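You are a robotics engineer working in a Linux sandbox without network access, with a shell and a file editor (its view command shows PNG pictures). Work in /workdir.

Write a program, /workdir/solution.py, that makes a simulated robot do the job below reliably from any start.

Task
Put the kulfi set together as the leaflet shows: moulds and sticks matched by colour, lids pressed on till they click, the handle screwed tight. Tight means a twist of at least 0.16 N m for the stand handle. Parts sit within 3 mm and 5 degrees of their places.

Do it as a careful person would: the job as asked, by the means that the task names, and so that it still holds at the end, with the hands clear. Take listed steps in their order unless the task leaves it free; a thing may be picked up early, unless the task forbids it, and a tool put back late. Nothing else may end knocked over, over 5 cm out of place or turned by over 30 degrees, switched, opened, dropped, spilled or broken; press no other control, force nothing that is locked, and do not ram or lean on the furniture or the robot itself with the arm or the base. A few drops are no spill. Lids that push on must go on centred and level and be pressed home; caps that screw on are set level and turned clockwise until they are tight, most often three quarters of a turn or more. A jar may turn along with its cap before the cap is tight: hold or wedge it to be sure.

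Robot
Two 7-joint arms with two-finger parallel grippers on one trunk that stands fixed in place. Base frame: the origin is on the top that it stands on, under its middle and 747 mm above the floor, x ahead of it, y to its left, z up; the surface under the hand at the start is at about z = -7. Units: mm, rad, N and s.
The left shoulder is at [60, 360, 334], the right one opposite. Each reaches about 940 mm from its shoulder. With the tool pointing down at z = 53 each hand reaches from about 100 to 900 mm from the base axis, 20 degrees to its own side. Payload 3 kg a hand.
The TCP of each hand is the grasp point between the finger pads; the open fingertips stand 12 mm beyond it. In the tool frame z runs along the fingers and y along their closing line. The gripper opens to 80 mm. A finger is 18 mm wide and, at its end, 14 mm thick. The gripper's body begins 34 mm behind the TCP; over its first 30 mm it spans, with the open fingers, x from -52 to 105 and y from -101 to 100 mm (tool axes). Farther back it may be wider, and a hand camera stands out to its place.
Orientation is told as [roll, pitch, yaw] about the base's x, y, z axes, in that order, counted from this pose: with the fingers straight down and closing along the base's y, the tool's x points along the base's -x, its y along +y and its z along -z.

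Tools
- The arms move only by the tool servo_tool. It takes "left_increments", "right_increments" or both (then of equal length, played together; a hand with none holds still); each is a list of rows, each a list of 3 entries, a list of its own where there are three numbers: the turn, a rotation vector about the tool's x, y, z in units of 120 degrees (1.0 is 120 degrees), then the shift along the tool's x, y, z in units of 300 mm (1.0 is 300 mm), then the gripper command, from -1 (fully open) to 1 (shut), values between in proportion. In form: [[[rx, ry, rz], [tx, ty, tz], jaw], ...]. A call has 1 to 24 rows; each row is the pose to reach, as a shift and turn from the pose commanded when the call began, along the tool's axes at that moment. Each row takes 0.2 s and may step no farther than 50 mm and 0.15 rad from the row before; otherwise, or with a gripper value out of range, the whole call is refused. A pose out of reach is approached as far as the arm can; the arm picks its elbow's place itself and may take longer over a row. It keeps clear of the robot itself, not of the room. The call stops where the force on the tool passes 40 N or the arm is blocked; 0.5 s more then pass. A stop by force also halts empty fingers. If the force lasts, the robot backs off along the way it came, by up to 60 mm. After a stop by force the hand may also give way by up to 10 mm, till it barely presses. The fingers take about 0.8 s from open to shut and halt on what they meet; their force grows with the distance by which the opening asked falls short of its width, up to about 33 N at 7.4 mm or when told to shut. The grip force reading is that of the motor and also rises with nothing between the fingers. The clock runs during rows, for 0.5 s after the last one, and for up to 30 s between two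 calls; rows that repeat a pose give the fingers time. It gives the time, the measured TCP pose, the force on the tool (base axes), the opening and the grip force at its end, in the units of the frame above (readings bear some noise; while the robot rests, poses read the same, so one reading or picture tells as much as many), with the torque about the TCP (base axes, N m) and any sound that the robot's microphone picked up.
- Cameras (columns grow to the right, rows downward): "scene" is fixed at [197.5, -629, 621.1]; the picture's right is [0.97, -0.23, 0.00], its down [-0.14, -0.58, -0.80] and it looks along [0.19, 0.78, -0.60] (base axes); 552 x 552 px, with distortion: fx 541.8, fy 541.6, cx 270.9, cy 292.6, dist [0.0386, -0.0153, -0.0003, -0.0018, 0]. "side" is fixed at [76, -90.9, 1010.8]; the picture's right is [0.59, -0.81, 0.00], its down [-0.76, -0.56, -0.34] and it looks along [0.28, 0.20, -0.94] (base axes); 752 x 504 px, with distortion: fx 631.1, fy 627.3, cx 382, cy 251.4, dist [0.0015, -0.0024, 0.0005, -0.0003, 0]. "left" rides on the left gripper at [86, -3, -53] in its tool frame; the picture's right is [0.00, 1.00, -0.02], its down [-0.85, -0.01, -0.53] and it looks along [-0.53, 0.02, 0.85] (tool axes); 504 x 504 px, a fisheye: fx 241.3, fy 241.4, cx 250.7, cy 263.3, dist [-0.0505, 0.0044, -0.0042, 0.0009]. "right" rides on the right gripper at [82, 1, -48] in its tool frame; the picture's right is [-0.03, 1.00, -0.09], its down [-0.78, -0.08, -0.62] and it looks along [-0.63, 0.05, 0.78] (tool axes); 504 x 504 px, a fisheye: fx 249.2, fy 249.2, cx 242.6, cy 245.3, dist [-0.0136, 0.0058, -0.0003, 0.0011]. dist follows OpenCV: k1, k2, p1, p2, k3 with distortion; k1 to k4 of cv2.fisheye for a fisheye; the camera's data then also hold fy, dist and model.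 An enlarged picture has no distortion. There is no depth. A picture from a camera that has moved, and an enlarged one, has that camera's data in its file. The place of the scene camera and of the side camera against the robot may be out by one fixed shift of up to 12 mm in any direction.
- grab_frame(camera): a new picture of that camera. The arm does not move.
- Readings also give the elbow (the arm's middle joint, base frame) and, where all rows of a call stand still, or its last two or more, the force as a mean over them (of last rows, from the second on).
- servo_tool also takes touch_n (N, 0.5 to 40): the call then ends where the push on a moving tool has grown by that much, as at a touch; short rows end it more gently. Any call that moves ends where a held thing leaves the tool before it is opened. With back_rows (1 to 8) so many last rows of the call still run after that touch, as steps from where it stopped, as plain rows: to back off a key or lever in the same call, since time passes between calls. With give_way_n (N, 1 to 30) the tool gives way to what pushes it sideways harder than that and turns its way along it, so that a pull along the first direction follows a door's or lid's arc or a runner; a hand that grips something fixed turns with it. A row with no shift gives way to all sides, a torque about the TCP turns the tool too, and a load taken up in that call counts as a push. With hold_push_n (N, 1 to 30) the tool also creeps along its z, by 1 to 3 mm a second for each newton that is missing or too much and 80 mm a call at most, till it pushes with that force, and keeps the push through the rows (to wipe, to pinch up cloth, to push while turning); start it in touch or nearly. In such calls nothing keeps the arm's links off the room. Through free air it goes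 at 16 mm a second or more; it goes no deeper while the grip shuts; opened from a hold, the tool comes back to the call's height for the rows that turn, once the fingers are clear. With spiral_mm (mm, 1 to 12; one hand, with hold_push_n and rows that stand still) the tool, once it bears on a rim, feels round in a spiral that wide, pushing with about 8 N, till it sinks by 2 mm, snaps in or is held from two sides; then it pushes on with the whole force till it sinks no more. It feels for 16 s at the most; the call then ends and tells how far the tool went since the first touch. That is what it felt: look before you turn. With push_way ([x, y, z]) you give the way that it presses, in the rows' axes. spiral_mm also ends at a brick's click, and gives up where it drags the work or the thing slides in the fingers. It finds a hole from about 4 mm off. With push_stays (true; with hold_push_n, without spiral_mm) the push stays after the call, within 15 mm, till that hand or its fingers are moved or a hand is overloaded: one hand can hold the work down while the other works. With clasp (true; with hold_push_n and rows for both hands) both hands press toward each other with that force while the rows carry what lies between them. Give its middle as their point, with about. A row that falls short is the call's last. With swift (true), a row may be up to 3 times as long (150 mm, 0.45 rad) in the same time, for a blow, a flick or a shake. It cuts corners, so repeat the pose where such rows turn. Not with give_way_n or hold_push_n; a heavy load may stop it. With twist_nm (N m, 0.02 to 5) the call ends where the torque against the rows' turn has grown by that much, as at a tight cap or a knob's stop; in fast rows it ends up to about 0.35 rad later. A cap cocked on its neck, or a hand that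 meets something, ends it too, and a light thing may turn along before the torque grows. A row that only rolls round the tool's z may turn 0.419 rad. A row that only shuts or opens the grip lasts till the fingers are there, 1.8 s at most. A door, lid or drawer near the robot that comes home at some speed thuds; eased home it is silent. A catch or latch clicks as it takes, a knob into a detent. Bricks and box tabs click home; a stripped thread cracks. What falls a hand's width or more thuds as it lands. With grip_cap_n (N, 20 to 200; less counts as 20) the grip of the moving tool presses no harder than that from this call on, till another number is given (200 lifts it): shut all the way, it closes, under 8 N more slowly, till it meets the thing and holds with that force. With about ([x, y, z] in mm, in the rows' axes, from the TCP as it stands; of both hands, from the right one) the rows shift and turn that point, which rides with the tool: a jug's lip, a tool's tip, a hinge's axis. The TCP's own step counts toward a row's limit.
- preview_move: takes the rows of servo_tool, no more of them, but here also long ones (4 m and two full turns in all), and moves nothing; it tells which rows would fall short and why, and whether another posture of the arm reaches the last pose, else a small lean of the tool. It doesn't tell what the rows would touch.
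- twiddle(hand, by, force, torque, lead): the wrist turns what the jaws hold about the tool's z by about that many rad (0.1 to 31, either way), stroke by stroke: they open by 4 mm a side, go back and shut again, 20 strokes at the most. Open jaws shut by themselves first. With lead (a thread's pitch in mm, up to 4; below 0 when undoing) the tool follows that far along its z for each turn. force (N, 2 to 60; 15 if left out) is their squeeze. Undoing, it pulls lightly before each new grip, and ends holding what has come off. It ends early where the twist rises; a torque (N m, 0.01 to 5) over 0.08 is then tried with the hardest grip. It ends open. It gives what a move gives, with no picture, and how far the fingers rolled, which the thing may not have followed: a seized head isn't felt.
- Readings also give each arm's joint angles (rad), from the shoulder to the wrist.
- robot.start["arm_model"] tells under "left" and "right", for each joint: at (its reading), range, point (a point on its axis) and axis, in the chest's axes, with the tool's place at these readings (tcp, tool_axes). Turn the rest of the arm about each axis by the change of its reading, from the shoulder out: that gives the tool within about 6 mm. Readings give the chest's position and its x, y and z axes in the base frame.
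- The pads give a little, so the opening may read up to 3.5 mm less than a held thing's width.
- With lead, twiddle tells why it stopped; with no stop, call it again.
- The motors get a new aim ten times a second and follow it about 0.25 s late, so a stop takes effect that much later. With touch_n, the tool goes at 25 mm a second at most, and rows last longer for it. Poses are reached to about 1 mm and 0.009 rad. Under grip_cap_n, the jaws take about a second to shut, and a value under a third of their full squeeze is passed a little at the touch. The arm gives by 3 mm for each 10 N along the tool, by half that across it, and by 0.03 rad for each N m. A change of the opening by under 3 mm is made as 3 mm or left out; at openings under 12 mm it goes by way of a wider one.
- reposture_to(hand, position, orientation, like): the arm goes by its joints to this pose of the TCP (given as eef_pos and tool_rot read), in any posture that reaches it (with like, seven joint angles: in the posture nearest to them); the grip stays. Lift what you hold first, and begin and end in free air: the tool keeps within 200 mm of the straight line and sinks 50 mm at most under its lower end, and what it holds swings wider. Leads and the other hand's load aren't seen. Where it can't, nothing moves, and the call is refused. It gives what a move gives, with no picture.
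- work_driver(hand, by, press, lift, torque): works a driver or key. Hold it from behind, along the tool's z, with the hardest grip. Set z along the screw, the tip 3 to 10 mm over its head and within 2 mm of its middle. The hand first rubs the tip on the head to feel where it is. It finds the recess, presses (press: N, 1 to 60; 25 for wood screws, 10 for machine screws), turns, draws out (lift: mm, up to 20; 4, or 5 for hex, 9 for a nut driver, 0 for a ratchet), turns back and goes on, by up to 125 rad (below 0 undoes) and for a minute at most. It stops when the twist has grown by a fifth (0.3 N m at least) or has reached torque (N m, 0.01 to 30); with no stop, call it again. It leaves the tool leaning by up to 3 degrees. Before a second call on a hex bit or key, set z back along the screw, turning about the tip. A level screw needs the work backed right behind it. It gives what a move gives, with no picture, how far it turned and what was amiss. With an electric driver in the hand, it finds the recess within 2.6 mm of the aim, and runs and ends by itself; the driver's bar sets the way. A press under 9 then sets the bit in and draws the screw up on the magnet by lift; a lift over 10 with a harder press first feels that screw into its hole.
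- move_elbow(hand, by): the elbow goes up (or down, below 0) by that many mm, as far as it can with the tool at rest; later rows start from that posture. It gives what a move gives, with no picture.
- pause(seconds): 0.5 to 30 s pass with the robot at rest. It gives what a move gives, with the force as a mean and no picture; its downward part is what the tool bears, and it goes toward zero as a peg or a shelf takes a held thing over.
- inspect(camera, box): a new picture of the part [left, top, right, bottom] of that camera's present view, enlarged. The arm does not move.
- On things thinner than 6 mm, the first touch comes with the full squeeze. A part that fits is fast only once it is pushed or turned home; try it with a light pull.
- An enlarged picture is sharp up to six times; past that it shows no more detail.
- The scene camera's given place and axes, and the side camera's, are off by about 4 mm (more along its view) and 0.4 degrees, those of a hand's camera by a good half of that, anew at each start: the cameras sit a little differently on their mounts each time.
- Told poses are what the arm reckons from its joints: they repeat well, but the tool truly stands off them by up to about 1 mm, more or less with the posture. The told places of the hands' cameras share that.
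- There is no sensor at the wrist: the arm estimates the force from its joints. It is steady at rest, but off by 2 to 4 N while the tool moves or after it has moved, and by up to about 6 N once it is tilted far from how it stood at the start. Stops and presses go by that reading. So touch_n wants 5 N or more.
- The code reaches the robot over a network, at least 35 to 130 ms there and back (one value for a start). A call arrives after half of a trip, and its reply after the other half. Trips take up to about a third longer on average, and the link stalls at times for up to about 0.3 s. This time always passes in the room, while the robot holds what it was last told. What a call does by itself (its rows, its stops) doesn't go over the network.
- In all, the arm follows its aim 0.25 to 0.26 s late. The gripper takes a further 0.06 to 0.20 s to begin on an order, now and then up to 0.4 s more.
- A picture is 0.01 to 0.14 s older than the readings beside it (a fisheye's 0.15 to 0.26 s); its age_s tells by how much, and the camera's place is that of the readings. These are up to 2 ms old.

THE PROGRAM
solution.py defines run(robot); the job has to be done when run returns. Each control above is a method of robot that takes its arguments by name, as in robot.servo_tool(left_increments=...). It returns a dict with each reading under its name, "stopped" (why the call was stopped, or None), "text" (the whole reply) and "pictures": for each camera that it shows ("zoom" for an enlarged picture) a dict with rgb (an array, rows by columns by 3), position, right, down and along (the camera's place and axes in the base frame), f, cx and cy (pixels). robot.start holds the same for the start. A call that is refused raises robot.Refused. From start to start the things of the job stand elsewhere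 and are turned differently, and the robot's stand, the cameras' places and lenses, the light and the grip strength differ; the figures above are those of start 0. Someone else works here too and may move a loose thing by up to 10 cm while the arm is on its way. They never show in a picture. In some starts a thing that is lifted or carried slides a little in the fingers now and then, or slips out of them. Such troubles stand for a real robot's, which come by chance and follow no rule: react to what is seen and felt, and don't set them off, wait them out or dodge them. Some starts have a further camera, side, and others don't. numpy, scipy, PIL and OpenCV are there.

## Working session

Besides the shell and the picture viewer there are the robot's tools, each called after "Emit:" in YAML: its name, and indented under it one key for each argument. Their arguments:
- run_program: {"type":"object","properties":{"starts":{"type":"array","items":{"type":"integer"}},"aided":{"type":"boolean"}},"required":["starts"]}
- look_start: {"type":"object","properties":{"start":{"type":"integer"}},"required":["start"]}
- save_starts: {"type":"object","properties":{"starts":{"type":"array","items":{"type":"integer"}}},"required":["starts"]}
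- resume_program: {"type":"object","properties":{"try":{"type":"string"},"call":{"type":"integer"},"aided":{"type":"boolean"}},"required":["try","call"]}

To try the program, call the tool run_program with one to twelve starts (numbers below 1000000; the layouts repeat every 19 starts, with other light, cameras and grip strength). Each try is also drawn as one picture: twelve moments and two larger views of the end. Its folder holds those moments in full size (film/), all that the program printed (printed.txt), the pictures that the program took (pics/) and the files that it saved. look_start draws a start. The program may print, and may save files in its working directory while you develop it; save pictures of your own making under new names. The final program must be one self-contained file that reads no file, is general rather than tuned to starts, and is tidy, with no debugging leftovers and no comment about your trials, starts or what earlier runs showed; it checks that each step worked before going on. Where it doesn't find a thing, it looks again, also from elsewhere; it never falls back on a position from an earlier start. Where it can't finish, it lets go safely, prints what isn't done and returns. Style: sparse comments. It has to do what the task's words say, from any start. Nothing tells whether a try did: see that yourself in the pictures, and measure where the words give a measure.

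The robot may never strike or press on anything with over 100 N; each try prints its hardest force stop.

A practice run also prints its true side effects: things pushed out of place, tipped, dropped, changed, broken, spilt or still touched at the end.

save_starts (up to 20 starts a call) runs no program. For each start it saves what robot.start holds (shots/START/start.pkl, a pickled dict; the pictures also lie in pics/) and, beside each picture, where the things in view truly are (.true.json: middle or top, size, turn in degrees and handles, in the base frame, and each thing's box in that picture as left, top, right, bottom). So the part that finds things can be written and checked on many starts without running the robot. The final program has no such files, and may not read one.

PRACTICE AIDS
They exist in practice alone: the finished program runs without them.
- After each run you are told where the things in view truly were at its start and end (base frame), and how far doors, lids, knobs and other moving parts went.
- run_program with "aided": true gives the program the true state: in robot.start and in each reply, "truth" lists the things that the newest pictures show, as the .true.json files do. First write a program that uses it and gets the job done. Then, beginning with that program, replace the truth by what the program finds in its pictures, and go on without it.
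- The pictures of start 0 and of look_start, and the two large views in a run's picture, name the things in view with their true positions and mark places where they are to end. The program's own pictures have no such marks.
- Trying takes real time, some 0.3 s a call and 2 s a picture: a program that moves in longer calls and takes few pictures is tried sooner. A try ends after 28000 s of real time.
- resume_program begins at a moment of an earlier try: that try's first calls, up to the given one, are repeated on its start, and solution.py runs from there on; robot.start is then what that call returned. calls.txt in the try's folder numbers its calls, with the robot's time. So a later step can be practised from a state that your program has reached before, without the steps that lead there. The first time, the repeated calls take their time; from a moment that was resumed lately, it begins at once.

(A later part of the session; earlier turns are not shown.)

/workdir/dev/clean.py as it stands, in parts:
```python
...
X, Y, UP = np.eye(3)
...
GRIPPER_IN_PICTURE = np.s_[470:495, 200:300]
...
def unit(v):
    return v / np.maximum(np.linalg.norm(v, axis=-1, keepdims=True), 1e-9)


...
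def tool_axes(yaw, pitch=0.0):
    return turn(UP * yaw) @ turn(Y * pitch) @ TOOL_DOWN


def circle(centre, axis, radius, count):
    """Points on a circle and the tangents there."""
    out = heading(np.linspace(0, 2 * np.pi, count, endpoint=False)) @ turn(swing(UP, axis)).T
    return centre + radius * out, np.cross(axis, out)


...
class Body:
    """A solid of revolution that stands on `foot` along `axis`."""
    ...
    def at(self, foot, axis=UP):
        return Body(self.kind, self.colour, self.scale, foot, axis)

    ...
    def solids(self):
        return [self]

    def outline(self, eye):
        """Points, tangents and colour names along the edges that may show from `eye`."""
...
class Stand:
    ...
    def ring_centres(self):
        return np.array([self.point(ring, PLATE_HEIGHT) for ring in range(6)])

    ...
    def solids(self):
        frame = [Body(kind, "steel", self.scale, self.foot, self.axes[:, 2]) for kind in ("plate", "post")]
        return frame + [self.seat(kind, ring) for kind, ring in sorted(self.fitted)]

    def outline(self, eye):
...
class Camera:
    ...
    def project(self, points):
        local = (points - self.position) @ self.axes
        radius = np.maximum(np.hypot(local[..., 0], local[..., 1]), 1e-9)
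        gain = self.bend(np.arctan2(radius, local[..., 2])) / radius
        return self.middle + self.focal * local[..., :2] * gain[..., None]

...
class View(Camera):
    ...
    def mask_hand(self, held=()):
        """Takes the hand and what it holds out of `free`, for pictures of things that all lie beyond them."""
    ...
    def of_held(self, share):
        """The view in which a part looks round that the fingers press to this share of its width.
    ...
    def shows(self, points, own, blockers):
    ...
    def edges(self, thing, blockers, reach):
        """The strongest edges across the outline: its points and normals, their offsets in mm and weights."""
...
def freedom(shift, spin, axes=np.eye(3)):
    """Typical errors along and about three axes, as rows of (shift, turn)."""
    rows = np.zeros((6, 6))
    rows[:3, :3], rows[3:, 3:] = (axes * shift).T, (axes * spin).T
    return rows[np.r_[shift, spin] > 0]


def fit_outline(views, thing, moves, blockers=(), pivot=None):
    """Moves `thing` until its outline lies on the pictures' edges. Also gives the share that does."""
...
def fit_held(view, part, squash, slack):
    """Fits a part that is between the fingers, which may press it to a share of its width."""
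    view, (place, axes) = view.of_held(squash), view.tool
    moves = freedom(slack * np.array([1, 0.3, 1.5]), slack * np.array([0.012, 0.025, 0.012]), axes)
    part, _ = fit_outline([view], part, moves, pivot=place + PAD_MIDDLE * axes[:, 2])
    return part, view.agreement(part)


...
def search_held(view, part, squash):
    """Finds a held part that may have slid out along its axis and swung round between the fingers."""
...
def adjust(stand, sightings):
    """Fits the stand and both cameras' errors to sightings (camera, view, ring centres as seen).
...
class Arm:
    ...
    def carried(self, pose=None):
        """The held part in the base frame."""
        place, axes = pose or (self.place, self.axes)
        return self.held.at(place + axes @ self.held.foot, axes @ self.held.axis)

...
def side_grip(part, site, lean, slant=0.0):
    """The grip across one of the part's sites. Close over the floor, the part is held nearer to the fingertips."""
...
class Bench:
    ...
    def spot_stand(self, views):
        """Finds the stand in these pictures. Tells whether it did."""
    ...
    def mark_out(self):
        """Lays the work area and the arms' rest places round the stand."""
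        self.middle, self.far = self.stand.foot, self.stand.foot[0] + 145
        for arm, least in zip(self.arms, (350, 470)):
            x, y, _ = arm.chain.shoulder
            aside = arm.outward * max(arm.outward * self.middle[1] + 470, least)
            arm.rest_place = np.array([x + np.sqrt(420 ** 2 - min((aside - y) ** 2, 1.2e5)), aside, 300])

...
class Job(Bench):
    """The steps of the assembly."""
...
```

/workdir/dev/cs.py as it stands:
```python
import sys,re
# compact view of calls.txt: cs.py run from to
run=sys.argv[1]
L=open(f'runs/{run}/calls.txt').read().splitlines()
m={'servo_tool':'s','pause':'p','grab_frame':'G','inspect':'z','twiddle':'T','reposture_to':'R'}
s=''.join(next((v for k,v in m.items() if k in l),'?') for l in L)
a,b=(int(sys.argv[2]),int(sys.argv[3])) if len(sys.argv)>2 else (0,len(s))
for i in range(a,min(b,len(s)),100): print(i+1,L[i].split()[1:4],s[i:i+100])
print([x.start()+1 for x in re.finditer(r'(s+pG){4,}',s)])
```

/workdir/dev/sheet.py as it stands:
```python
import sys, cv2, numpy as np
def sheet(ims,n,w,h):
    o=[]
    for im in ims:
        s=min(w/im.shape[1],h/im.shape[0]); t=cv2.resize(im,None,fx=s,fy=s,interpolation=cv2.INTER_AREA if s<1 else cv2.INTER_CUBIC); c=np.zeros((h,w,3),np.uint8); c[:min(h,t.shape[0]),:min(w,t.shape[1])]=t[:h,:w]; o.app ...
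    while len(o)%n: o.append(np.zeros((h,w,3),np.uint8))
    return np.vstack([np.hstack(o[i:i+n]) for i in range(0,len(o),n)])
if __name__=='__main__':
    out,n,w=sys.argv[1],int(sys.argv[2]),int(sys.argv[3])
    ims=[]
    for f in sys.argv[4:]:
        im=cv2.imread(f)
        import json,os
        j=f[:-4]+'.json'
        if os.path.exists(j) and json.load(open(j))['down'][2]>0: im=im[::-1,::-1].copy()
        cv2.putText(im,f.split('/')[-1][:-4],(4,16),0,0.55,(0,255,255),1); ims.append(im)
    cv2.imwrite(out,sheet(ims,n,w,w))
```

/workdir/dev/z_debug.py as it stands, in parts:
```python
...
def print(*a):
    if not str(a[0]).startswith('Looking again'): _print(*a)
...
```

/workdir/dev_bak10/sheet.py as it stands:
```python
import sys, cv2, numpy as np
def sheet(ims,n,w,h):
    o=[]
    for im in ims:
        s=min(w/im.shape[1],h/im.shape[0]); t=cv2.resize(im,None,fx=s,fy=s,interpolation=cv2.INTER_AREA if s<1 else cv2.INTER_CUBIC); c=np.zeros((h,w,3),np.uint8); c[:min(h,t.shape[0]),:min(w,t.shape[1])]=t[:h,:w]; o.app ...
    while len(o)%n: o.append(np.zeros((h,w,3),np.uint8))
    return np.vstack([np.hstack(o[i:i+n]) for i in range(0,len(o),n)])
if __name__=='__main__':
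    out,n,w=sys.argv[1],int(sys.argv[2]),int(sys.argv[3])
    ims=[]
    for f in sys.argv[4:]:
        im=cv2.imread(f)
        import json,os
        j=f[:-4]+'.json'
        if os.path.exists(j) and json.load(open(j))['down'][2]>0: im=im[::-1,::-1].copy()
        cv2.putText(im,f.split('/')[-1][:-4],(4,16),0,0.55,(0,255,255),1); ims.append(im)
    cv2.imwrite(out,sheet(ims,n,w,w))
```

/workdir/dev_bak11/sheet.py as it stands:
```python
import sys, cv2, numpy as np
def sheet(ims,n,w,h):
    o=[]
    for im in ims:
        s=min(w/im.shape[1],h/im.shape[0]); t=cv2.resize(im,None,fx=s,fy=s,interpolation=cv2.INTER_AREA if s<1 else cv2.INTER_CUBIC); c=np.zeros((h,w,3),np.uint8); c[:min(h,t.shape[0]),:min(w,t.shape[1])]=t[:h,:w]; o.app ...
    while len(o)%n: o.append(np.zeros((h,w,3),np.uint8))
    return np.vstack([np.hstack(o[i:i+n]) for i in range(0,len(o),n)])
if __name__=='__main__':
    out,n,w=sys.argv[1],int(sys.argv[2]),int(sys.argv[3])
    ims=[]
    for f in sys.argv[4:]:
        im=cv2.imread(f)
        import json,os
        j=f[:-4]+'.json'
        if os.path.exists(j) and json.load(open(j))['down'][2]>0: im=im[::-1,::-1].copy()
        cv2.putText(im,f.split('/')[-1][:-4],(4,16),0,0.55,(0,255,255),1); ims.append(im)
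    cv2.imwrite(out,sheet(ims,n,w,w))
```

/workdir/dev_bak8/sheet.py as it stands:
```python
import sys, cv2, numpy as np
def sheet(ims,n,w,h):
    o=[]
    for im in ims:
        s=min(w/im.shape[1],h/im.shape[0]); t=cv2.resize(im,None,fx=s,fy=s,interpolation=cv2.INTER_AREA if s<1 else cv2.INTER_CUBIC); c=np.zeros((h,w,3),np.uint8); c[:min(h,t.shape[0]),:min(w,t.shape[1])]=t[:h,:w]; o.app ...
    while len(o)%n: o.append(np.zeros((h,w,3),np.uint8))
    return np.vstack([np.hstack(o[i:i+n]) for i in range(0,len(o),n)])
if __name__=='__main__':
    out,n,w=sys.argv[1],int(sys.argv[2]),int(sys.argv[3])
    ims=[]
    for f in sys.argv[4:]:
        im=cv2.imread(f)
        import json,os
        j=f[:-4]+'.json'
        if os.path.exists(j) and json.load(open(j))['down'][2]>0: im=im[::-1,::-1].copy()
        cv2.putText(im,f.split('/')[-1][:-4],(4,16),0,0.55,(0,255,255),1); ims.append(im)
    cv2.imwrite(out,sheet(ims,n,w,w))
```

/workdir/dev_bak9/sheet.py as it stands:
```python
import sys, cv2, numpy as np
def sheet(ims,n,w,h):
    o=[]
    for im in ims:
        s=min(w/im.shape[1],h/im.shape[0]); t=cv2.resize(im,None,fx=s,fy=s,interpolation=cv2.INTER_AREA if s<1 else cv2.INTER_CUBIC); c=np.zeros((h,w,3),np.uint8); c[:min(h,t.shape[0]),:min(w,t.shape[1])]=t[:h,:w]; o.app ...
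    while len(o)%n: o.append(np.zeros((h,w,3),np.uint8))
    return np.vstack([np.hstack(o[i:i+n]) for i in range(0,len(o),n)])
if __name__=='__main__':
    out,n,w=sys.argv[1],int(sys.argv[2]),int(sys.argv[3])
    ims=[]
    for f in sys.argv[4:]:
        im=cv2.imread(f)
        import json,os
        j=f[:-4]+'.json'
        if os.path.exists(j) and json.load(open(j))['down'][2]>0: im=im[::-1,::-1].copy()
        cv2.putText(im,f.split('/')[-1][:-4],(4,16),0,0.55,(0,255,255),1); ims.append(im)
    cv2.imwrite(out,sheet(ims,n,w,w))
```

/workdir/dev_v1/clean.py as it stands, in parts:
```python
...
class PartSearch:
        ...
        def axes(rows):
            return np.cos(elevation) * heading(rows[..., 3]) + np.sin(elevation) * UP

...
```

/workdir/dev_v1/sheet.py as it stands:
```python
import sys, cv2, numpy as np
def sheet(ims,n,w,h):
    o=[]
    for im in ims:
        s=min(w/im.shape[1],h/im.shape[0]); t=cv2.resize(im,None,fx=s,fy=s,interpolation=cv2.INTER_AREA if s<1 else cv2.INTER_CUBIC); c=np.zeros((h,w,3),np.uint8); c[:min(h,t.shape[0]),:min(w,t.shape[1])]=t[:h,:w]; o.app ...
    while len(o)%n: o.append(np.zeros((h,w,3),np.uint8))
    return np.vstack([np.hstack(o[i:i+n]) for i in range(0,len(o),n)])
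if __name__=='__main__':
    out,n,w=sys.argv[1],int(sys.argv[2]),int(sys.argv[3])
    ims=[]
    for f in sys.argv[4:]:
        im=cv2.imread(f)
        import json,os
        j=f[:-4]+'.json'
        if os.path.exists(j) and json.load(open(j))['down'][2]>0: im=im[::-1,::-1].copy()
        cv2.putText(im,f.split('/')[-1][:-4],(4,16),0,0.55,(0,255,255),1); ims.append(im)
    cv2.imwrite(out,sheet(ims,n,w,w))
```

```bash
cd /workdir; cat dev/a_geom.py | sed -n 1,281p; cat runs/036_start1011/pics/1012_zoom.json; cat runs/036_start1011/pics/1011_left.json; grep -n "" runs/036_start1011/calls.txt | sed -n 940,965p | cut -d: -f2 | tr '\n' ';'
```

```text
"""Assembles the kulfi set in the leaflet's order: handle, moulds, lids, sticks.

The hand cameras find the parts by colour and refine them by fitting their outlines.
Lengths are in mm. Part sizes are those of a stand 178 mm wide; the set's scale is measured.
"""
import copy
from collections import Counter, namedtuple
from contextlib import suppress
from functools import lru_cache
from itertools import product
from operator import itemgetter

import cv2
import numpy as np
from scipy.optimize import least_squares
from scipy.spatial.transform import Rotation

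X, Y, UP = np.eye(3)
TOOL_DOWN = np.diag([-1.0, 1.0, -1.0])
RING_COLOURS = ("pink", "yellow", "green")
ORDER = ("handle", "mould", "lid", "stick")
HOSTS = {"lid": "mould", "stick": "lid"}

# Outer profiles as (radius, height), and further circles that show on a part.
PROFILES = {
    "handle": [(10.5, 0), (10.6, 14.9), (6.7, 22.0), (6.7, 61.2), (16.4, 70.7), (16.6, 87.8), (14.3, 91.8)],
    "mould": [(13.5, 0), (21.25, 81.65), (20.55, 82.2)],
    "lid": [(24.05, 0), (24.05, 10.45), (22.85, 11.65), (7.2, 11.9), (7.2, 16.9), (6.7, 17.4)],
    "stick": [(1.5, 0), (2.9, 2.7), (2.9, 75.3), (7.7, 75.35), (7.7, 78.3), (6.0, 80.3), (6.6, 109), (4.8, 114)],
    "socket": [(7.0, 0), (7.0, 33)],
    "post": [(7.8, 0), (7.8, 71.5), (3.8, 71.55), (3.8, 84)],
    "plate": [(89, 0), (89, 50.5)],
    "unknown": [(900, 0), (900, 135)],
}
CIRCLES = {"mould": [(19.7, 82.2), (11.8, 0)], "lid": [(4.95, 17.4), (3.45, 15.9), (21.9, 0)]}
MOULD_FLOOR, LID_HOLE = (10.6, 1.5), (3.9, 10.0)
BORES = {"lid": 4.95}
RING_PITCH, RING_OUTER, RING_INNER, PLATE_HEIGHT = 61.5, 25.3, 18.5, 50.5
# Height of a part's foot above the table when it is home, and when it starts to go in.
SEAT_HEIGHT = {"handle": 71.5, "mould": 6.5, "lid": 80.6, "stick": 23.0}
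ENTRY_HEIGHT = {"handle": 84.0, "mould": 50.5, "lid": 89.3, "stick": 98.0}
TRAY_FLOOR, TRAY_RIM = 4.0, 14.0
THREAD_LEAD, TIGHT_TORQUE = 1.25, 0.28
FINGERTIP, PAD_MIDDLE, PAD_HALF_WIDTH, PAD_GIVE = 12.0, 3.3, 9.0, 1.8
GRIPPER_IN_PICTURE = np.s_[470:495, 200:300]


class Trouble(Exception):
    """A step did not work; the scene has to be looked at again."""


class Refusal(Trouble):
    """The robot declined a call, and nothing moved."""


def unit(v):
    return v / np.maximum(np.linalg.norm(v, axis=-1, keepdims=True), 1e-9)


def turn(vector):
    return Rotation.from_rotvec(vector).as_matrix()


def rotvec(matrix):
    return Rotation.from_matrix(matrix).as_rotvec()


def swing(a, b):
    """Rotation vector of the shortest turn from direction a to direction b."""
    normal = np.cross(a, b)
    sine = np.linalg.norm(normal)
    return (normal / sine if sine > 1e-6 else Y) * np.arctan2(sine, a @ b)


def heading(angle):
    return np.stack([np.cos(angle), np.sin(angle), np.zeros_like(angle)], axis=-1)


def eased(count):
    share = np.linspace(0, 1, count + 1)[1:]
    return share ** 2 * (3 - 2 * share)


def tool_axes(yaw, pitch=0.0):
    return turn(UP * yaw) @ turn(Y * pitch) @ TOOL_DOWN


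def circle(centre, axis, radius, count):
    """Points on a circle and the tangents there."""
    out = heading(np.linspace(0, 2 * np.pi, count, endpoint=False)) @ turn(swing(UP, axis)).T
    return centre + radius * out, np.cross(axis, out)


def box_points(low, high, spacing):
    """Points on the faces of a box."""
    counts = np.ceil((high - low) / spacing).astype(int) + 1
    points = np.stack(np.meshgrid(*map(np.linspace, low, high, counts)), axis=-1).reshape(-1, 3)
    return points[((points == low) | (points == high)).any(1)]


class Body:
    """A solid of revolution that stands on `foot` along `axis`."""

    def __init__(self, kind, colour, scale, foot, axis=UP):
        self.kind, self.colour, self.scale = kind, colour, scale
        self.foot, self.axis = np.array(foot, float), np.array(axis, float)
        self.radii, self.levels = scale * np.array(PROFILES[kind], float).T
        self.radius, self.height = self.radii.max(), self.levels[-1]

    def __str__(self):
        return f"{self.colour} {self.kind}"

    @property
    def centre(self):
        return self.foot + self.axis * self.height / 2

    @property
    def top(self):
        return self.foot + self.axis * self.height

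    @property
    def upright(self):
        return self.axis[2] > 0.99

    @property
    def tilt(self):
        return np.linalg.norm(swing(UP, self.axis))

    def at(self, foot, axis=UP):
        return Body(self.kind, self.colour, self.scale, foot, axis)

    def laid(self, ground, bearing):
        """The part lying on its side with its middle over `ground`."""
        slope = (self.radius - self.radii[0]) / max(self.levels[self.radii.argmax()], 1)
        along = heading(bearing)
        return self.at(ground + self.radii[0] * UP - along * self.height / 2, unit(along + slope * UP))

    def flat(self):
        """The part after it has fallen onto its lower end."""
        axis = np.copysign(UP, self.axis[2])
        return self.at(np.r_[self.centre[:2], self.hull()[:, 2].min()] + (UP - axis) * self.height / 2, axis)

    def resembles(self, other):
        return (self.kind == other.kind and np.linalg.norm(self.centre - other.centre) < 9
                and self.axis @ other.axis > 0.94)

    def moved(self, shift, spin, pivot):
        rotation = turn(spin)
        return self.at(pivot + shift + rotation @ (self.foot - pivot), rotation @ self.axis)

    def contains(self, points, grow):
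        offset = points - self.foot
        level = offset @ self.axis
        radius = np.sqrt(np.maximum((offset ** 2).sum(-1) - level ** 2, 0))
        return ((level > -grow) & (level < self.height + grow)
                & (radius < np.interp(level, self.levels, self.radii) + grow)
                & (radius >= self.scale * BORES.get(self.kind, 0)))

    def overlaps(self, other):
        return other.contains(np.linspace(self.hull(), self.centre, 5), -2.5).any()

    def covers(self, seat):
        """Whether the part is in the way of one that comes down into the seat."""
        hull = self.hull()
        return ((np.linalg.norm((hull - seat.foot)[:, :2], axis=1) < seat.radii[0]) & (hull[:, 2] > seat.foot[2])).any()

    def hull(self, count=12):
        around = circle(0, self.axis, self.radii[:, None, None], count)[0]
        return (self.foot + self.levels[:, None, None] * self.axis + around).reshape(-1, 3)

    def solids(self):
        return [self]

    def outline(self, eye):
        """Points, tangents and colour names along the edges that may show from `eye`."""
        rings = list(zip(self.radii, self.levels)) + list(self.scale * np.array(CIRCLES.get(self.kind, [])))
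        curves = [circle(self.foot + self.axis * z, self.axis, r,
                         int(np.clip(3 * r, 12 if 0 < z < self.height else 48, 56))) for r, z in rings]
        eye_level = (eye - self.foot) @ self.axis
        if self.kind == "mould" and eye_level > self.height:
            radius, level = self.scale * np.array(MOULD_FLOOR)
            points, tangents = circle(self.foot + self.axis * level, self.axis, radius, 48)
            mouth = points + (eye - points) * (self.height - level) / (eye_level - level)
            seen = np.linalg.norm(mouth - self.top, axis=1) < 0.88 * self.radius
            curves.append((points[seen], tangents[seen]))
        if self.kind == "lid" and eye_level < -0.55 * np.linalg.norm(eye - self.foot):
            radius, level = self.scale * np.array(LID_HOLE)
            curves.append(circle(self.foot + self.axis * level, self.axis, radius, 64))
        across = eye - self.foot - eye_level * self.axis
        front = unit(across)
        side = np.cross(self.axis, front)
        for r0, z0, r1, z1 in zip(self.radii, self.levels, self.radii[1:], self.levels[1:]):
            cosine = (r0 + (r1 - r0) / (z1 - z0) * (eye_level - z0)) / max(np.linalg.norm(across), 1e-6)
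            if z1 - z0 < 3 or abs(cosine) > 0.98:
                continue
            share = np.linspace(0, 1, int((z1 - z0) / 2.5) + 3)[1:-1, None]
            for sign in (-1, 1):
                out = cosine * front + sign * np.sqrt(1 - cosine ** 2) * side
                line = (r1 - r0) * out + (z1 - z0) * self.axis
                points = self.foot + r0 * out + z0 * self.axis + share * line
                curves.append((points, np.tile(unit(line), (len(points), 1))))
        points, tangents = map(np.vstack, zip(*curves))
        return points, tangents, np.full(len(points), self.colour)


class Stand:
    """The stand with the parts that are home in it, kept as (kind, ring)."""

    def __init__(self, foot, yaw, scale, colours):
        self.foot, self.axes = np.array(foot, float), turn(UP * yaw)
        self.scale, self.colours = scale, colours
        self.radius = scale * PROFILES["plate"][0][0]
        self.fitted = set()

    @property
    def centre(self):
        return self.point(None, PLATE_HEIGHT)

    @property
    def yaw(self):
        return np.arctan2(self.axes[1, 0], self.axes[0, 0])

    def point(self, ring, height):
        offset = 0 if ring is None else RING_PITCH * heading(ring * np.pi / 3)
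        return self.foot + self.scale * self.axes @ (offset + height * UP)

    def ring_centres(self):
        return np.array([self.point(ring, PLATE_HEIGHT) for ring in range(6)])

    def seat(self, kind, ring):
        """The part as it is to sit."""
        colour = {"handle": "blue", "lid": "white"}.get(kind) or self.colours[ring]
        return Body(kind, colour, self.scale, self.point(ring, SEAT_HEIGHT[kind]))

    def ring_at(self, part):
        if part.kind != "handle":
            return int(np.linalg.norm(self.ring_centres() - part.foot, axis=1).argmin())

    def vacant(self, kind):
        return [ring for ring in ([None] if kind == "handle" else range(6)) if (kind, ring) not in self.fitted]

    def ready(self, kind):
        """The vacant places that can take such a part now."""
        return [ring for ring in self.vacant(kind) if kind not in HOSTS or (HOSTS[kind], ring) in self.fitted]

    def moved(self, shift, spin, pivot):
        new = copy.copy(self)
        new.foot, new.axes = pivot + shift + turn(spin) @ (self.foot - pivot), turn(spin) @ self.axes
        return new

    def hull(self):
        return circle(self.centre, UP, self.scale * (RING_PITCH + RING_OUTER), 24)[0]

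    def solids(self):
        frame = [Body(kind, "steel", self.scale, self.foot, self.axes[:, 2]) for kind in ("plate", "post")]
        return frame + [self.seat(kind, ring) for kind, ring in sorted(self.fitted)]

    def outline(self, eye):
        count = 32
        curves = [circle(centre, self.axes[:, 2], self.scale * radius, count)
                  for centre in self.ring_centres() for radius in (RING_OUTER, RING_INNER)]
        rings = (*map(np.vstack, zip(*curves)), np.repeat(self.colours, 2 * count))
        lids = [body.outline(eye) for body in self.solids() if body.kind == "lid"]
        return tuple(map(np.concatenate, zip(rings, *lids)))


def hand_boxes(opening):
    """Lower and upper corners of boxes round the pads, fingers and gripper body, in the tool frame."""
    half = opening / 2
    finger = [((-9, half, -7), (9, half + 15, 12)),
              ((-10, half + 9, -12), (10, half + 17, -7)),
              ((-10, half + 9, -20), (10, half + 21, -12)),
              ((-11, half + 10, -34), (11, half + 26, -20))]
    boxes = []
    for (x0, y0, z0), (x1, y1, z1) in finger:
        boxes += [((x0, y0, z0), (x1, y1, z1)), ((x0, -y1, z0), (x1, -y0, z1))]
    boxes += [((-21, -102, -56), (21, 102, -34)), ((-27, -104, -80), (27, 104, -56)),
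              ((-32, -104, -126), (32, 104, -80)), ((-52, -16, -82), (-27, 16, -43))]
    return np.array(boxes, float)


{"position": [307.4, 206.8, 338.7], "right": [0.9916, -0.1048, -0.0752], "down": [-0.0662, -0.9133, 0.4019], "along": [-0.1108, -0.3935, -0.9126], "f": 593.9, "cx": 244.9, "cy": 40.4, "age_s": 0.219}{"position": [307.4, 206.8, 338.7], "right": [0.9916, -0.1049, -0.0751], "down": [-0.0662, -0.9133, 0.4019], "along": [-0.1108, -0.3936, -0.9126], "f": 238.2, "cx": 260.5, "cy": 245.5, "fy": 238.2, "dist": [-0.0071, 0.0026, -0.0026, -0.0004], "model": "fisheye", "age_s": 0.222}940 1687.2 s pause;941 1687.3 s grab_frame;942 1687.4 s inspect;943 1688.4 s servo_tool;944 1689.6 s pause;945 1689.7 s inspect;946 1690.7 s servo_tool;947 1693.7 s servo_tool;948 1695.3 s servo_tool;949 1696.9 s servo_tool;950 1699.1 s servo_tool;951 1702.5 s servo_tool;952 1703.3 s servo_tool;953 1704.5 s pause;954 1704.6 s grab_frame;955 1704.7 s inspect;956 1704.9 s inspect;957 1707.8 s inspect;958 1708.8 s servo_tool;959 1713.8 s servo_tool;960 1715.2 s servo_tool;961 1716.0 s servo_tool;962 1717.2 s pause;963 1717.3 s grab_frame;964 1717.5 s inspect;965 1717.7 s inspect;
```

```bash
cd /workdir && cat > dev/rp.py <<'E'
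"""Offline replay helpers for clean runs (pictures only)."""
import sys, json, glob, pickle, os
sys.path.insert(0, '/workdir/dev')
import clean
from clean import *
def pics(run):
    out = {}
    for f in glob.glob(f'/workdir/runs/{run}/pics/*.png'):
        n, cam = os.path.basename(f)[:-4].split('_')
        if int(n): out[int(n)] = (cam, f)
    return dict(sorted(out.items()))
def load(f):
    d = json.load(open(f[:-4] + '.json')); d['rgb'] = cv2.imread(f)[..., ::-1].copy(); return d
class Fake:
    def __init__(s, start): s.start = start
class Replay:
    def __init__(s, run):
        s.P = pics(run); n = run.split('start')[1]
        s.job = Job(Fake(pickle.load(open(f'/workdir/shots/{n}/start.pkl', 'rb'))))
        s.arm = dict(zip(('left', 'right'), s.job.arms))
        s.side = {}
        for k, (cam, f) in s.P.items():
            if cam != 'zoom': last = cam
            s.side[k] = last
        for k, (cam, f) in s.P.items():
            if cam != 'zoom' and len(s.arm[cam].greys) < 25:
                s.arm[cam].greys.append(unit(np.median(load(f)['rgb'][GRIPPER_IN_PICTURE].reshape(-1, 3), axis=0) + 1))
        c = f'/workdir/my/cal_{run}.pkl'
        if not os.path.exists(c): pickle.dump(s.calibrate(), open(c, 'wb'))
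        s.job.stand, errors = pickle.load(open(c, 'rb'))
        for arm, e in zip(s.job.arms, errors): arm.eye_error = e
        s.job.mark_out()
    def view(s, k, width=80):
        arm = s.arm[s.side[k]]; arm.width = width
        return arm.view(load(s.P[k][1]))
    def overview(s, k):
        v = s.view(k); v.mask_hand(); return v
    def calibrate(s):
        ks = list(s.P); j = s.job
        assert j.spot_stand([s.overview(k) for k in ks[:2]])
        sightings = []
        for a, b in zip(ks[2:26:2], ks[3:26:2]):
            rough, _ = fit_outline([s.view(a)], j.stand, freedom([6, 6, 8], [0, 0, 0.03]))
            view = s.view(b)
            stand, q = fit_outline([view], rough, freedom([2, 2, 3], [0.02] * 3))
            if q > 0.6:
                j.stand = rough; sightings.append((int(s.side[a] == 'right'), view, stand.ring_centres()))
        stand, errors, misfit = adjust(j.stand, sightings)
        print('cal', stand.foot, stand.scale, misfit, errors.round(3))
        return stand, errors
def draw(view, parts, k=1):
    im = np.clip(view.rgb * (130 / view.rgb.mean()), 0, 255).astype(np.uint8)[..., ::-1].copy()
    im = cv2.resize(im, None, fx=k, fy=k, interpolation=cv2.INTER_CUBIC)
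    for part, col in zip(parts, [(0, 255, 0), (0, 255, 255), (255, 255, 0), (255, 0, 255)]):
        p = part.outline(view.position)[0]; p = p[view.shows(p, part.solids(), ())]
        for x, y in (view.project(p) + .5) * k - .5: cv2.circle(im, (int(round(x)), int(round(y))), 1, col, -1)
    return im
E
cat > dev/r1.py <<'E'
from rp import *
from sheet import sheet
np.set_printoptions(precision=2, suppress=True)
R = Replay('036_start1011'); arm = R.arm['left']; s = R.job.stand.scale
print(s)
ims=[]
for k in (1012, 1021, 1030):
    v = R.view(k, 12); place, axes = v.tool
    print(k, place, axes[:,2], 'lean', np.degrees(np.arctan2((axes.T@UP)[0], -(axes.T@UP)[2])))
v=R.view(1001); axes=v.tool[1]; lean=np.arctan2((axes.T@UP)[0], -(axes.T@UP)[2]); print('pick lean', np.degrees(lean))
E
cd dev && python r1.py; cp clean.py ../solution.py; cat >> ../solution.py <<'E'


def run(robot):
    r = robot.pause(seconds=1)
    g = robot.grab_frame(camera="left")
    print(r["left_eef_pos"], r["left_tool_rot"], r["left_width"])
    print([t for t in g["truth"] if "pink" in str(t) and "stick" in str(t)])
E
```

```text
cal [344.22 177.25  -8.22] 1.0147427067588553 1.1151430054506712 [[-0.7  -2.79  0.7   0.    0.   -0.  ]
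 [ 1.04  0.45 -0.42  0.    0.   -0.  ]]
1.0147427067588553
1012 [296.45 136.91 273.7 ] [ 0.03  0.2  -0.98] lean 11.905087665684917
1021 [291.78 135.39 268.33] [ 0.14  0.06 -0.99] lean -8.618292064775053
1030 [300.64 146.28 268.69] [ 0.03  0.07 -1.  ] lean 4.704015973613833
pick lean 12.001329858111468
```

Emit:
resume_program:
  try: "036_start1011"
  call: 954
  aided: true

```text
start 1011: the program ran to its end; ended at 1706 s after 2 calls; force stops 0; side effects: kulfi stick5 is still touched; picture: runs/038_start1011/film.png
truly, at the start (base frame, mm): kulfi stand middle [344.0, 177.0, 33.0], turned -78.0 degrees; yellow kulfi mould middle [350.0, 485.0, 36.0], turned -142.0 degrees; yellow kulfi stick middle [427.0, -8.0, 53.0], turned -85.0 degrees; green kulfi mould middle [299.0, 455.0, 36.0], turned 88.0 degrees; green kulfi stick middle [435.0, -94.0, 53.0], turned -85.0 degrees; pink kulfi mould middle [402.0, 546.0, 36.0], turned -86.0 degrees; pink kulfi stick middle [423.0, 34.0, 53.0], turned -85.0 degrees; yellow kulfi mould middle [352.0, 385.0, 36.0], turned -94.0 degrees; yellow kulfi stick middle [440.0, -137.0, 53.0], turned -85.0 degrees; green kulfi mould middle [295.0, 380.0, 36.0], turned 94.0 degrees; green kulfi stick middle [444.0, -180.0, 53.0], turned -85.0 degrees; pink kulfi mould middle [303.0, 543.0, 36.0], turned 140.0 degrees; pink kulfi stick middle [431.0, -51.0, 53.0], turned -85.0 degrees; stand handle middle [461.0, 432.0, 41.0], turned 49.0 degrees; mould lid middle [334.0, -58.0, 4.0], turned -169.0 degrees; mould lid middle [246.0, -3.0, 4.0], turned 179.0 degrees
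truly, at the end (base frame, mm): kulfi stand middle [344.0, 177.0, 33.0], turned -80.0 degrees; yellow kulfi mould middle [355.0, 116.0, 40.0], turned 173.0 degrees; yellow kulfi stick middle [333.0, 239.0, 72.0], turned -8.0 degrees; green kulfi mould middle [403.0, 157.0, 40.0], turned -25.0 degrees; green kulfi stick middle [403.0, 157.0, 72.0], turned -85.0 degrees; pink kulfi mould middle [391.0, 218.0, 40.0], turned -117.0 degrees; pink kulfi stick middle [391.0, 219.0, 72.0], turned -75.0 degrees; yellow kulfi mould middle [333.0, 239.0, 40.0], turned -130.0 degrees; yellow kulfi stick middle [355.0, 117.0, 72.0], turned -145.0 degrees; green kulfi mould middle [285.0, 198.0, 40.0], turned 13.0 degrees; green kulfi stick middle [285.0, 198.0, 72.0], turned 78.0 degrees; pink kulfi mould middle [296.0, 137.0, 40.0], turned -47.0 degrees; pink kulfi stick middle [297.0, 138.0, 230.0], turned -138.0 degrees; stand handle middle [344.0, 177.0, 111.0], turned 97.0 degrees; mould lid middle [391.0, 218.0, 82.0], turned -142.0 degrees; mould lid middle [333.0, 239.0, 82.0], turned -176.0 degrees
[296.8, 136.9, 273.5] [0.007, 0.208, -1.7] 12.5
[{'name': 'pink kulfi stick', 'centre': [391.0, 219.0, 72.0], 'size': [16.0, 16.0, 116.0], 'yaw': -75.0, 'tilt': 0, 'foot_top_z': [14.0, 130.0]}, {'name': 'pink kulfi stick', 'centre': [297.0, 138.0, 230.0], 'size': [16.0, 16.0, 116.0], 'yaw': -138.0, 'tilt': 0, 'foot_top_z': [173.0, 288.0]}]
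```

```bash
cd /workdir && cp dev/clean.py solution.py && cat > dev/r1.py <<'E'
from rp import *
from sheet import sheet
np.set_printoptions(precision=2, suppress=True)
R = Replay('036_start1011'); arm = R.arm['left']; s = R.job.stand.scale
ims=[]
stick=Body('stick','pink',s,[0,0,0]); g=side_grip(stick,0,np.radians(12),np.radians(12))
held=stick.at(g.foot, UP@tool_axes(0,g.lean))
def desc(v,p):
    place,axes=v.tool; a=axes.T@p.axis
    return f"foot {axes.T@(p.foot-place)} top {axes.T@(p.top-place)} lean {np.degrees(np.arctan2(a[0],-a[2])):.1f}"
def zones(v,part):
    v=v.of_held(1)
    points, _, offsets, weights = v.edges(part, (), 1.2)
    match = (weights * np.exp(-0.5 * (offsets / 0.3) ** 2)).max(1)
    level = (points - part.foot) @ part.axis / part.height
    zs = level < 0.02, level < 0.5, level > 0.5, level > 0.99
    return np.array([match[zone].sum() / (zone.sum() + 1) for zone in zs]), [z.sum() for z in zs]
for k in (1012, 1021, 1030,1038,1046,1054,1063):
    v = R.view(k, 12.5); arm.held=held; p0=arm.carried(v.tool)
    p,q=fit_held(v,p0,1,1)
    print(k,'nominal',desc(v,p0)); print('   fit',desc(v,p),round(q,3),*zones(v,p))
    v2=R.view(k+1,12.5); rough=search_held(v2,p0,1); v3=R.view(k+2,12.5); p2,q2=fit_held(v3,rough,1,1.5)
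    print('   srch',desc(v,p2),round(q2,3),*zones(v3,p2), 'nominal in v3',fit_held(v3,p,1,1)[1])
    if k==1012: ims+=[draw(v,[p0],1.5),draw(v,[p],1.5),draw(v3,[p2],1.5)]
cv2.imwrite('../my/a.png',sheet(ims,3,640,640))
E
cd dev && python r1.py
```

```text
1012 nominal foot [-20.25   0.    98.59] top [  3.8    0.   -14.56] lean 12.0
   fit foot [-20.42  -0.23  98.84] top [  3.75  -0.14 -14.29] lean 12.1 0.559 [0.   0.77 0.69 0.78] [np.int64(0), np.int64(53), np.int64(100), np.int64(48)]
   srch foot [ 9.98 -1.18 92.89] top [  0.21   0.46 -22.36] lean -4.8 0.668 [0.89 0.47 0.59 0.72] [np.int64(15), np.int64(68), np.int64(105), np.int64(48)] nominal in v3 0.5362944677385703
1021 nominal foot [-20.25  -0.    98.59] top [  3.8   -0.   -14.56] lean 12.0
   fit foot [-20.51  -0.44  98.83] top [  3.78  -0.13 -14.27] lean 12.1 0.585 [0.   0.75 0.73 0.86] [np.int64(0), np.int64(53), np.int64(101), np.int64(48)]
   srch foot [32.04  2.24 88.86] top [ -2.    -0.2  -21.67] lean -17.1 0.396 [0.   0.34 0.52 0.72] [np.int64(0), np.int64(18), np.int64(108), np.int64(42)] nominal in v3 0.585864529596287
1030 nominal foot [-20.25  -0.    98.59] top [  3.8   -0.   -14.56] lean 12.0
   fit foot [-20.43  -0.56  98.85] top [  3.76  -0.1  -14.27] lean 12.1 0.581 [0.   0.73 0.72 0.87] [np.int64(0), np.int64(53), np.int64(99), np.int64(48)]
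   srch foot [-20.5   -0.58  98.87] top [  3.67  -0.1  -14.26] lean 12.1 0.579 [0.   0.73 0.72 0.87] [np.int64(0), np.int64(53), np.int64(99), np.int64(48)] nominal in v3 0.5793874509409391
1038 nominal foot [-20.25  -0.    98.59] top [  3.8   -0.   -14.56] lean 12.0
   fit foot [-20.64  -0.6   98.83] top [  3.72  -0.08 -14.26] lean 12.2 0.559 [0.   0.59 0.78 0.87] [np.int64(0), np.int64(53), np.int64(100), np.int64(48)]
   srch foot [31.13  1.69 89.79] top [ -0.23   0.8  -21.56] lean -15.7 0.381 [0.   0.21 0.56 0.75] [np.int64(0), np.int64(17), np.int64(118), np.int64(48)] nominal in v3 0.5420600106795286
1046 nominal foot [-20.25  -0.    98.59] top [  3.8   -0.   -14.56] lean 12.0
   fit foot [-20.54  -0.59  98.79] top [  3.77  -0.09 -14.3 ] lean 12.1 0.56 [0.   0.78 0.68 0.78] [np.int64(0), np.int64(53), np.int64(100), np.int64(48)]
   srch foot [ 9.89 -1.1  92.83] top [  0.28   0.52 -22.44] lean -4.8 0.658 [0.87 0.45 0.58 0.74] [np.int64(15), np.int64(68), np.int64(105), np.int64(48)] nominal in v3 0.5363806783712022
1054 nominal foot [-20.25   0.    98.59] top [  3.8    0.   -14.56] lean 12.0
   fit foot [-20.7   -0.27  98.58] top [  3.96  -0.11 -14.45] lean 12.3 0.512 [0.   0.49 0.74 0.82] [np.int64(0), np.int64(53), np.int64(96), np.int64(48)]
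   srch foot [36.97  3.55 93.78] top [ -4.32  -0.64 -14.2 ] lean -20.9 0.584 [0.62 0.24 0.57 0.89] [np.int64(19), np.int64(72), np.int64(114), np.int64(48)] nominal in v3 0.5199374106419667
1063 nominal foot [-20.25  -0.    98.59] top [  3.8   -0.   -14.56] lean 12.0
   fit foot [-20.85  -0.32  98.81] top [  3.71  -0.11 -14.24] lean 12.3 0.548 [0.   0.57 0.76 0.87] [np.int64(0), np.int64(53), np.int64(100), np.int64(48)]
   srch foot [48.15 -0.33 88.45] top [-14.55  -0.67  -8.77] lean -32.8 0.537 [0.66 0.29 0.46 0.74] [np.int64(23), np.int64(76), np.int64(84), np.int64(25)] nominal in v3 0.5293943489027311
```

View /workdir/my/a.png

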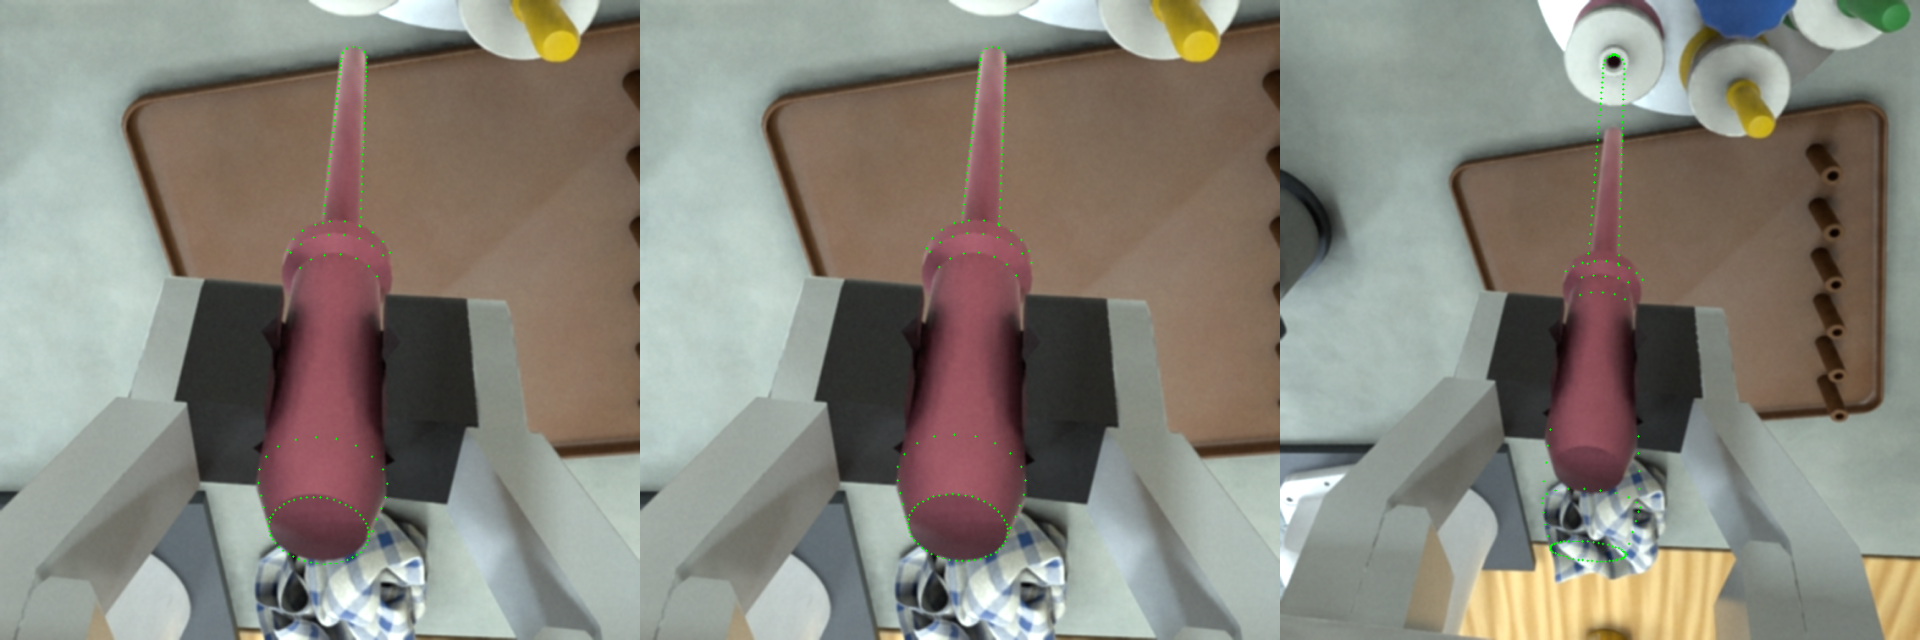

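```bash
cd /workdir; cat runs/036_start1012/printed.txt | cut -c1-260; python dev/cs.py 036_start1012
```

```text
Looking again: the stand's rings can't be made out.
Looking again: the white lid slipped out of the fingers.
Looking again: the white lid is not where it was.
Looking again: the left arm did not get there (out of reach).
Looking again: the right arm did not get there (out of reach).
Looking again: the hand met something above the white lid.
Looking again: the stand is nowhere to be seen.
Looking again: the stand is nowhere to be seen.
Looking again: the stand is nowhere to be seen.
Looking again: the stand is nowhere to be seen.
Looking again: the stand is nowhere to be seen.
Not done: white lid, pink stick, yellow stick, green stick, pink stick, yellow stick, green stick.
1 ['0.8', 's', 'servo_tool'] ssspGssspGssssssspGzssspGzssspGzsssspGzsssspGzssspGzssspGssspGsssssssspGzssspGzssspGzssspGzssspGzsss
101 ['141.0', 's', 'pause'] pGzsssssssspGzssspGzssspGzssspGzsssspGzssspGzssspGssspGssspGsssssspGssspGssspGsssspGzspzssssssspGzsp
201 ['268.5', 's', 'inspect'] zzssTTspGzsssspGzsspzssssssspGzsspzzzzsssspGzsssspGzsspzssssssspGzzzsspzzsssspGzsssssssssspGzsspzsss
301 ['508.5', 's', 'servo_tool'] ssssspGzsspzzsssspGzsssssssspGzsspzssssssspGzsspzzsssspGzsssspGzsspzsssssssspGzzzsspzzzzsssspGzsssss
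401 ['672.6', 's', 'pause'] pGzsspzssssssspGzzzsspzzzzsssspGzsssssssspGzsspzsssssssspGzsspzzssssspGzsssssssssspGzsspzssssssspGzs
501 ['841.7', 's', 'servo_tool'] spzzssssspGzsssspGzsspzsssssssspGzsspzzssssspGzsssspGzsspzsssssssspGzsspzzssssspGzsssssssspGzsspzsss
601 ['989.5', 's', 'servo_tool'] ssssssssspGssspGssspGssssssspGssspGssspGsssspGzssspGzsssspGzsssspGzsspzsssssssspGzsspzssssssssspGzss
701 ['1142.4', 's', 'pause'] pzsssssssspGzsspzzssssspGzsssspGzssspzsssspGssspGssspGsssssspGssspGssspGsssssssspGzssspGzsssspGzssss
801 ['1308.3', 's', 'servo_tool'] ssssssssssssssssssssspGssspGssspGsssssspGssspGssspGsssspGzssspGzsssspGzsssssssssssssssssssssssssssss
901 ['1488.0', 's', 'servo_tool'] sspGssspGssspGsssssspGssspGssspGsssssssspGzssspGzsssspGzsssssssssssssssssssssssssssspGssspGssspGssss
1001 ['1655.7', 's', 'servo_tool'] sspGssspGssspGsssspGzssspGzsssspGzsssssssssssssssspGssspGssspGsssssspGssspGssspGsssspGzssspGzsssspGz
1101 ['1852.3', 's', 'servo_tool'] sssssssssssssssssssssspGssspGssspGssssssRssspGssspGssspGsssssssspGzssspGzsssspGzssssssssssssssssssss
1201 ['2028.2', 's', 'servo_tool'] sspGssspGssspGsssssspGssspGssspGsssssssspGzssspGzsssspGzssssssssspGsssssssssssspGssspGssspGsssssspGs
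1301 ['2197.5', 's', 'servo_tool'] sspGssspGssspGssspGssspGssspGsssssspGssspGssspGssspGssspGssspGssspGsssssspGssspGssspGssspGssspGssspG
1401 ['2315.0', 's', 'servo_tool'] ssspGsssssspGssspGssspGssspGssspGssspGssspGsssssspGssspGssspGssspGssspGssspGssspGsssssspGssspGssspGs
1501 ['2431.8', 's', 'servo_tool'] sspGssspGssspGssspGsssssspGssspGssspGssspGssspGssspGssspGsssssspGssspGssspGssspGssspGssspGssspGsssss
1601 ['2555.2', 's', 'servo_tool'] spGssspGssspGssspGssspGssspGssspGsssssspGssspGssspGssspGssss
[146, 598, 739, 797, 872, 957, 1035, 1142, 1181, 1257]
```

View /workdir/runs/036_start1012/film.png

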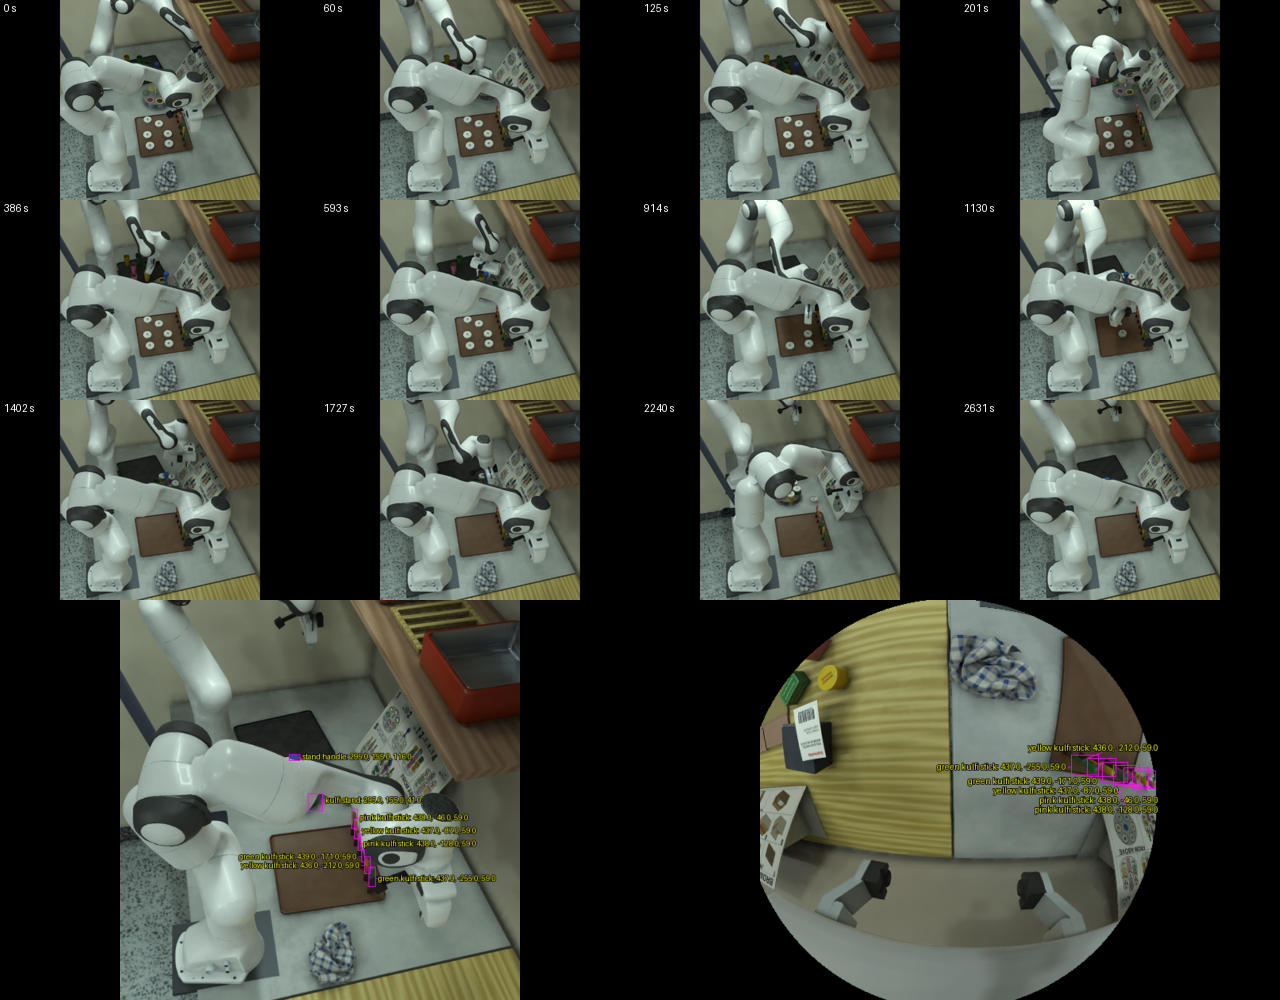

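```bash
cd /workdir && ls runs/036_start1012/pics/*.png | sed 's/.*\///;s/.png//' | sort -n | awk -F_ '$1>=630 && $1<=1440' | sed 's/_left/L/;s/_right/R/;s/_zoom/z/' | tr '\n' ' '
```

```text
631L 632z 643R 644z 648z 662R 667R 673R 682L 687L 692L 698L 699z 704L 705z 712L 713z 719L 720z 724z 734L 735z 739z 751L 752z 756z 766L 767z 771z 772z 779L 780z 786L 787z 793z 799L 804L 809L 817R 822R 827R 838L 839z 844L 845z 851L 852z 880R 885R 890R 898L 903L 908L 914L 915z 921L 922z 928L 929z 963L 968L 973L 981R 986R 991R 1001L 1002z 1008L 1009z 1015L 1016z 1047R 1052R 1057R 1065L 1070L 1075L 1081L 1082z 1087L 1088z 1094L 1095z 1114R 1119R 1124R 1132L 1137L 1142L 1148L 1149z 1155L 1156z 1162L 1163z 1187L 1192L 1197L 1210R 1215R 1220R 1230L 1231z 1236L 1237z 1243L 1244z 1269L 1274L 1279L 1287R 1292R 1297R 1307L 1308z 1313L 1314z 1320L 1321z 1333R 1347R 1352R 1357R 1365L 1370L 1375L 1380L 1385L 1390L 1395L 1403R 1409R 1414R 1419R 1424R 1429R 1434R 
```

```bash
cd /workdir && P=runs/036_start1012/pics; python dev/sheet.py my/a.png 5 300 $P/{779_left,786_left,787_zoom,793_zoom,799_left,838_left,845_zoom,914_left,922_zoom,1001_left,1009_zoom,1081_left,1088_zoom,1148_left,1156_zoom,1230_left,1237_zoom,1307_left,1333_right,1347_left}.png
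```

```text
[ WARN:0@0.172] global loadsave.cpp:275 findDecoder imread_('runs/036_start1012/pics/1347_left.png'): can't open/read file: check file path/integrity
Traceback (most recent call last):
  File "/workdir/dev/sheet.py", line 17, in <module>
    cv2.imwrite(out,sheet(ims,n,w,w))
                    ~~~~~^^^^^^^^^^^
  File "/workdir/dev/sheet.py", line 5, in sheet
    s=min(w/im.shape[1],h/im.shape[0]); t=cv2.resize(im,None,fx=s,fy=s,interpolation=cv2.INTER_AREA if s<1 else cv2.INTER_CUBIC); c=np.zeros((h,w,3),np.uint8); c[:min(h,t.shape[0]),:min(w,t.shape[1])]=t[:h,:w]; o.append(c)
            ^^^^^^^^
AttributeError: 'NoneType' object has no attribute 'shape'
```

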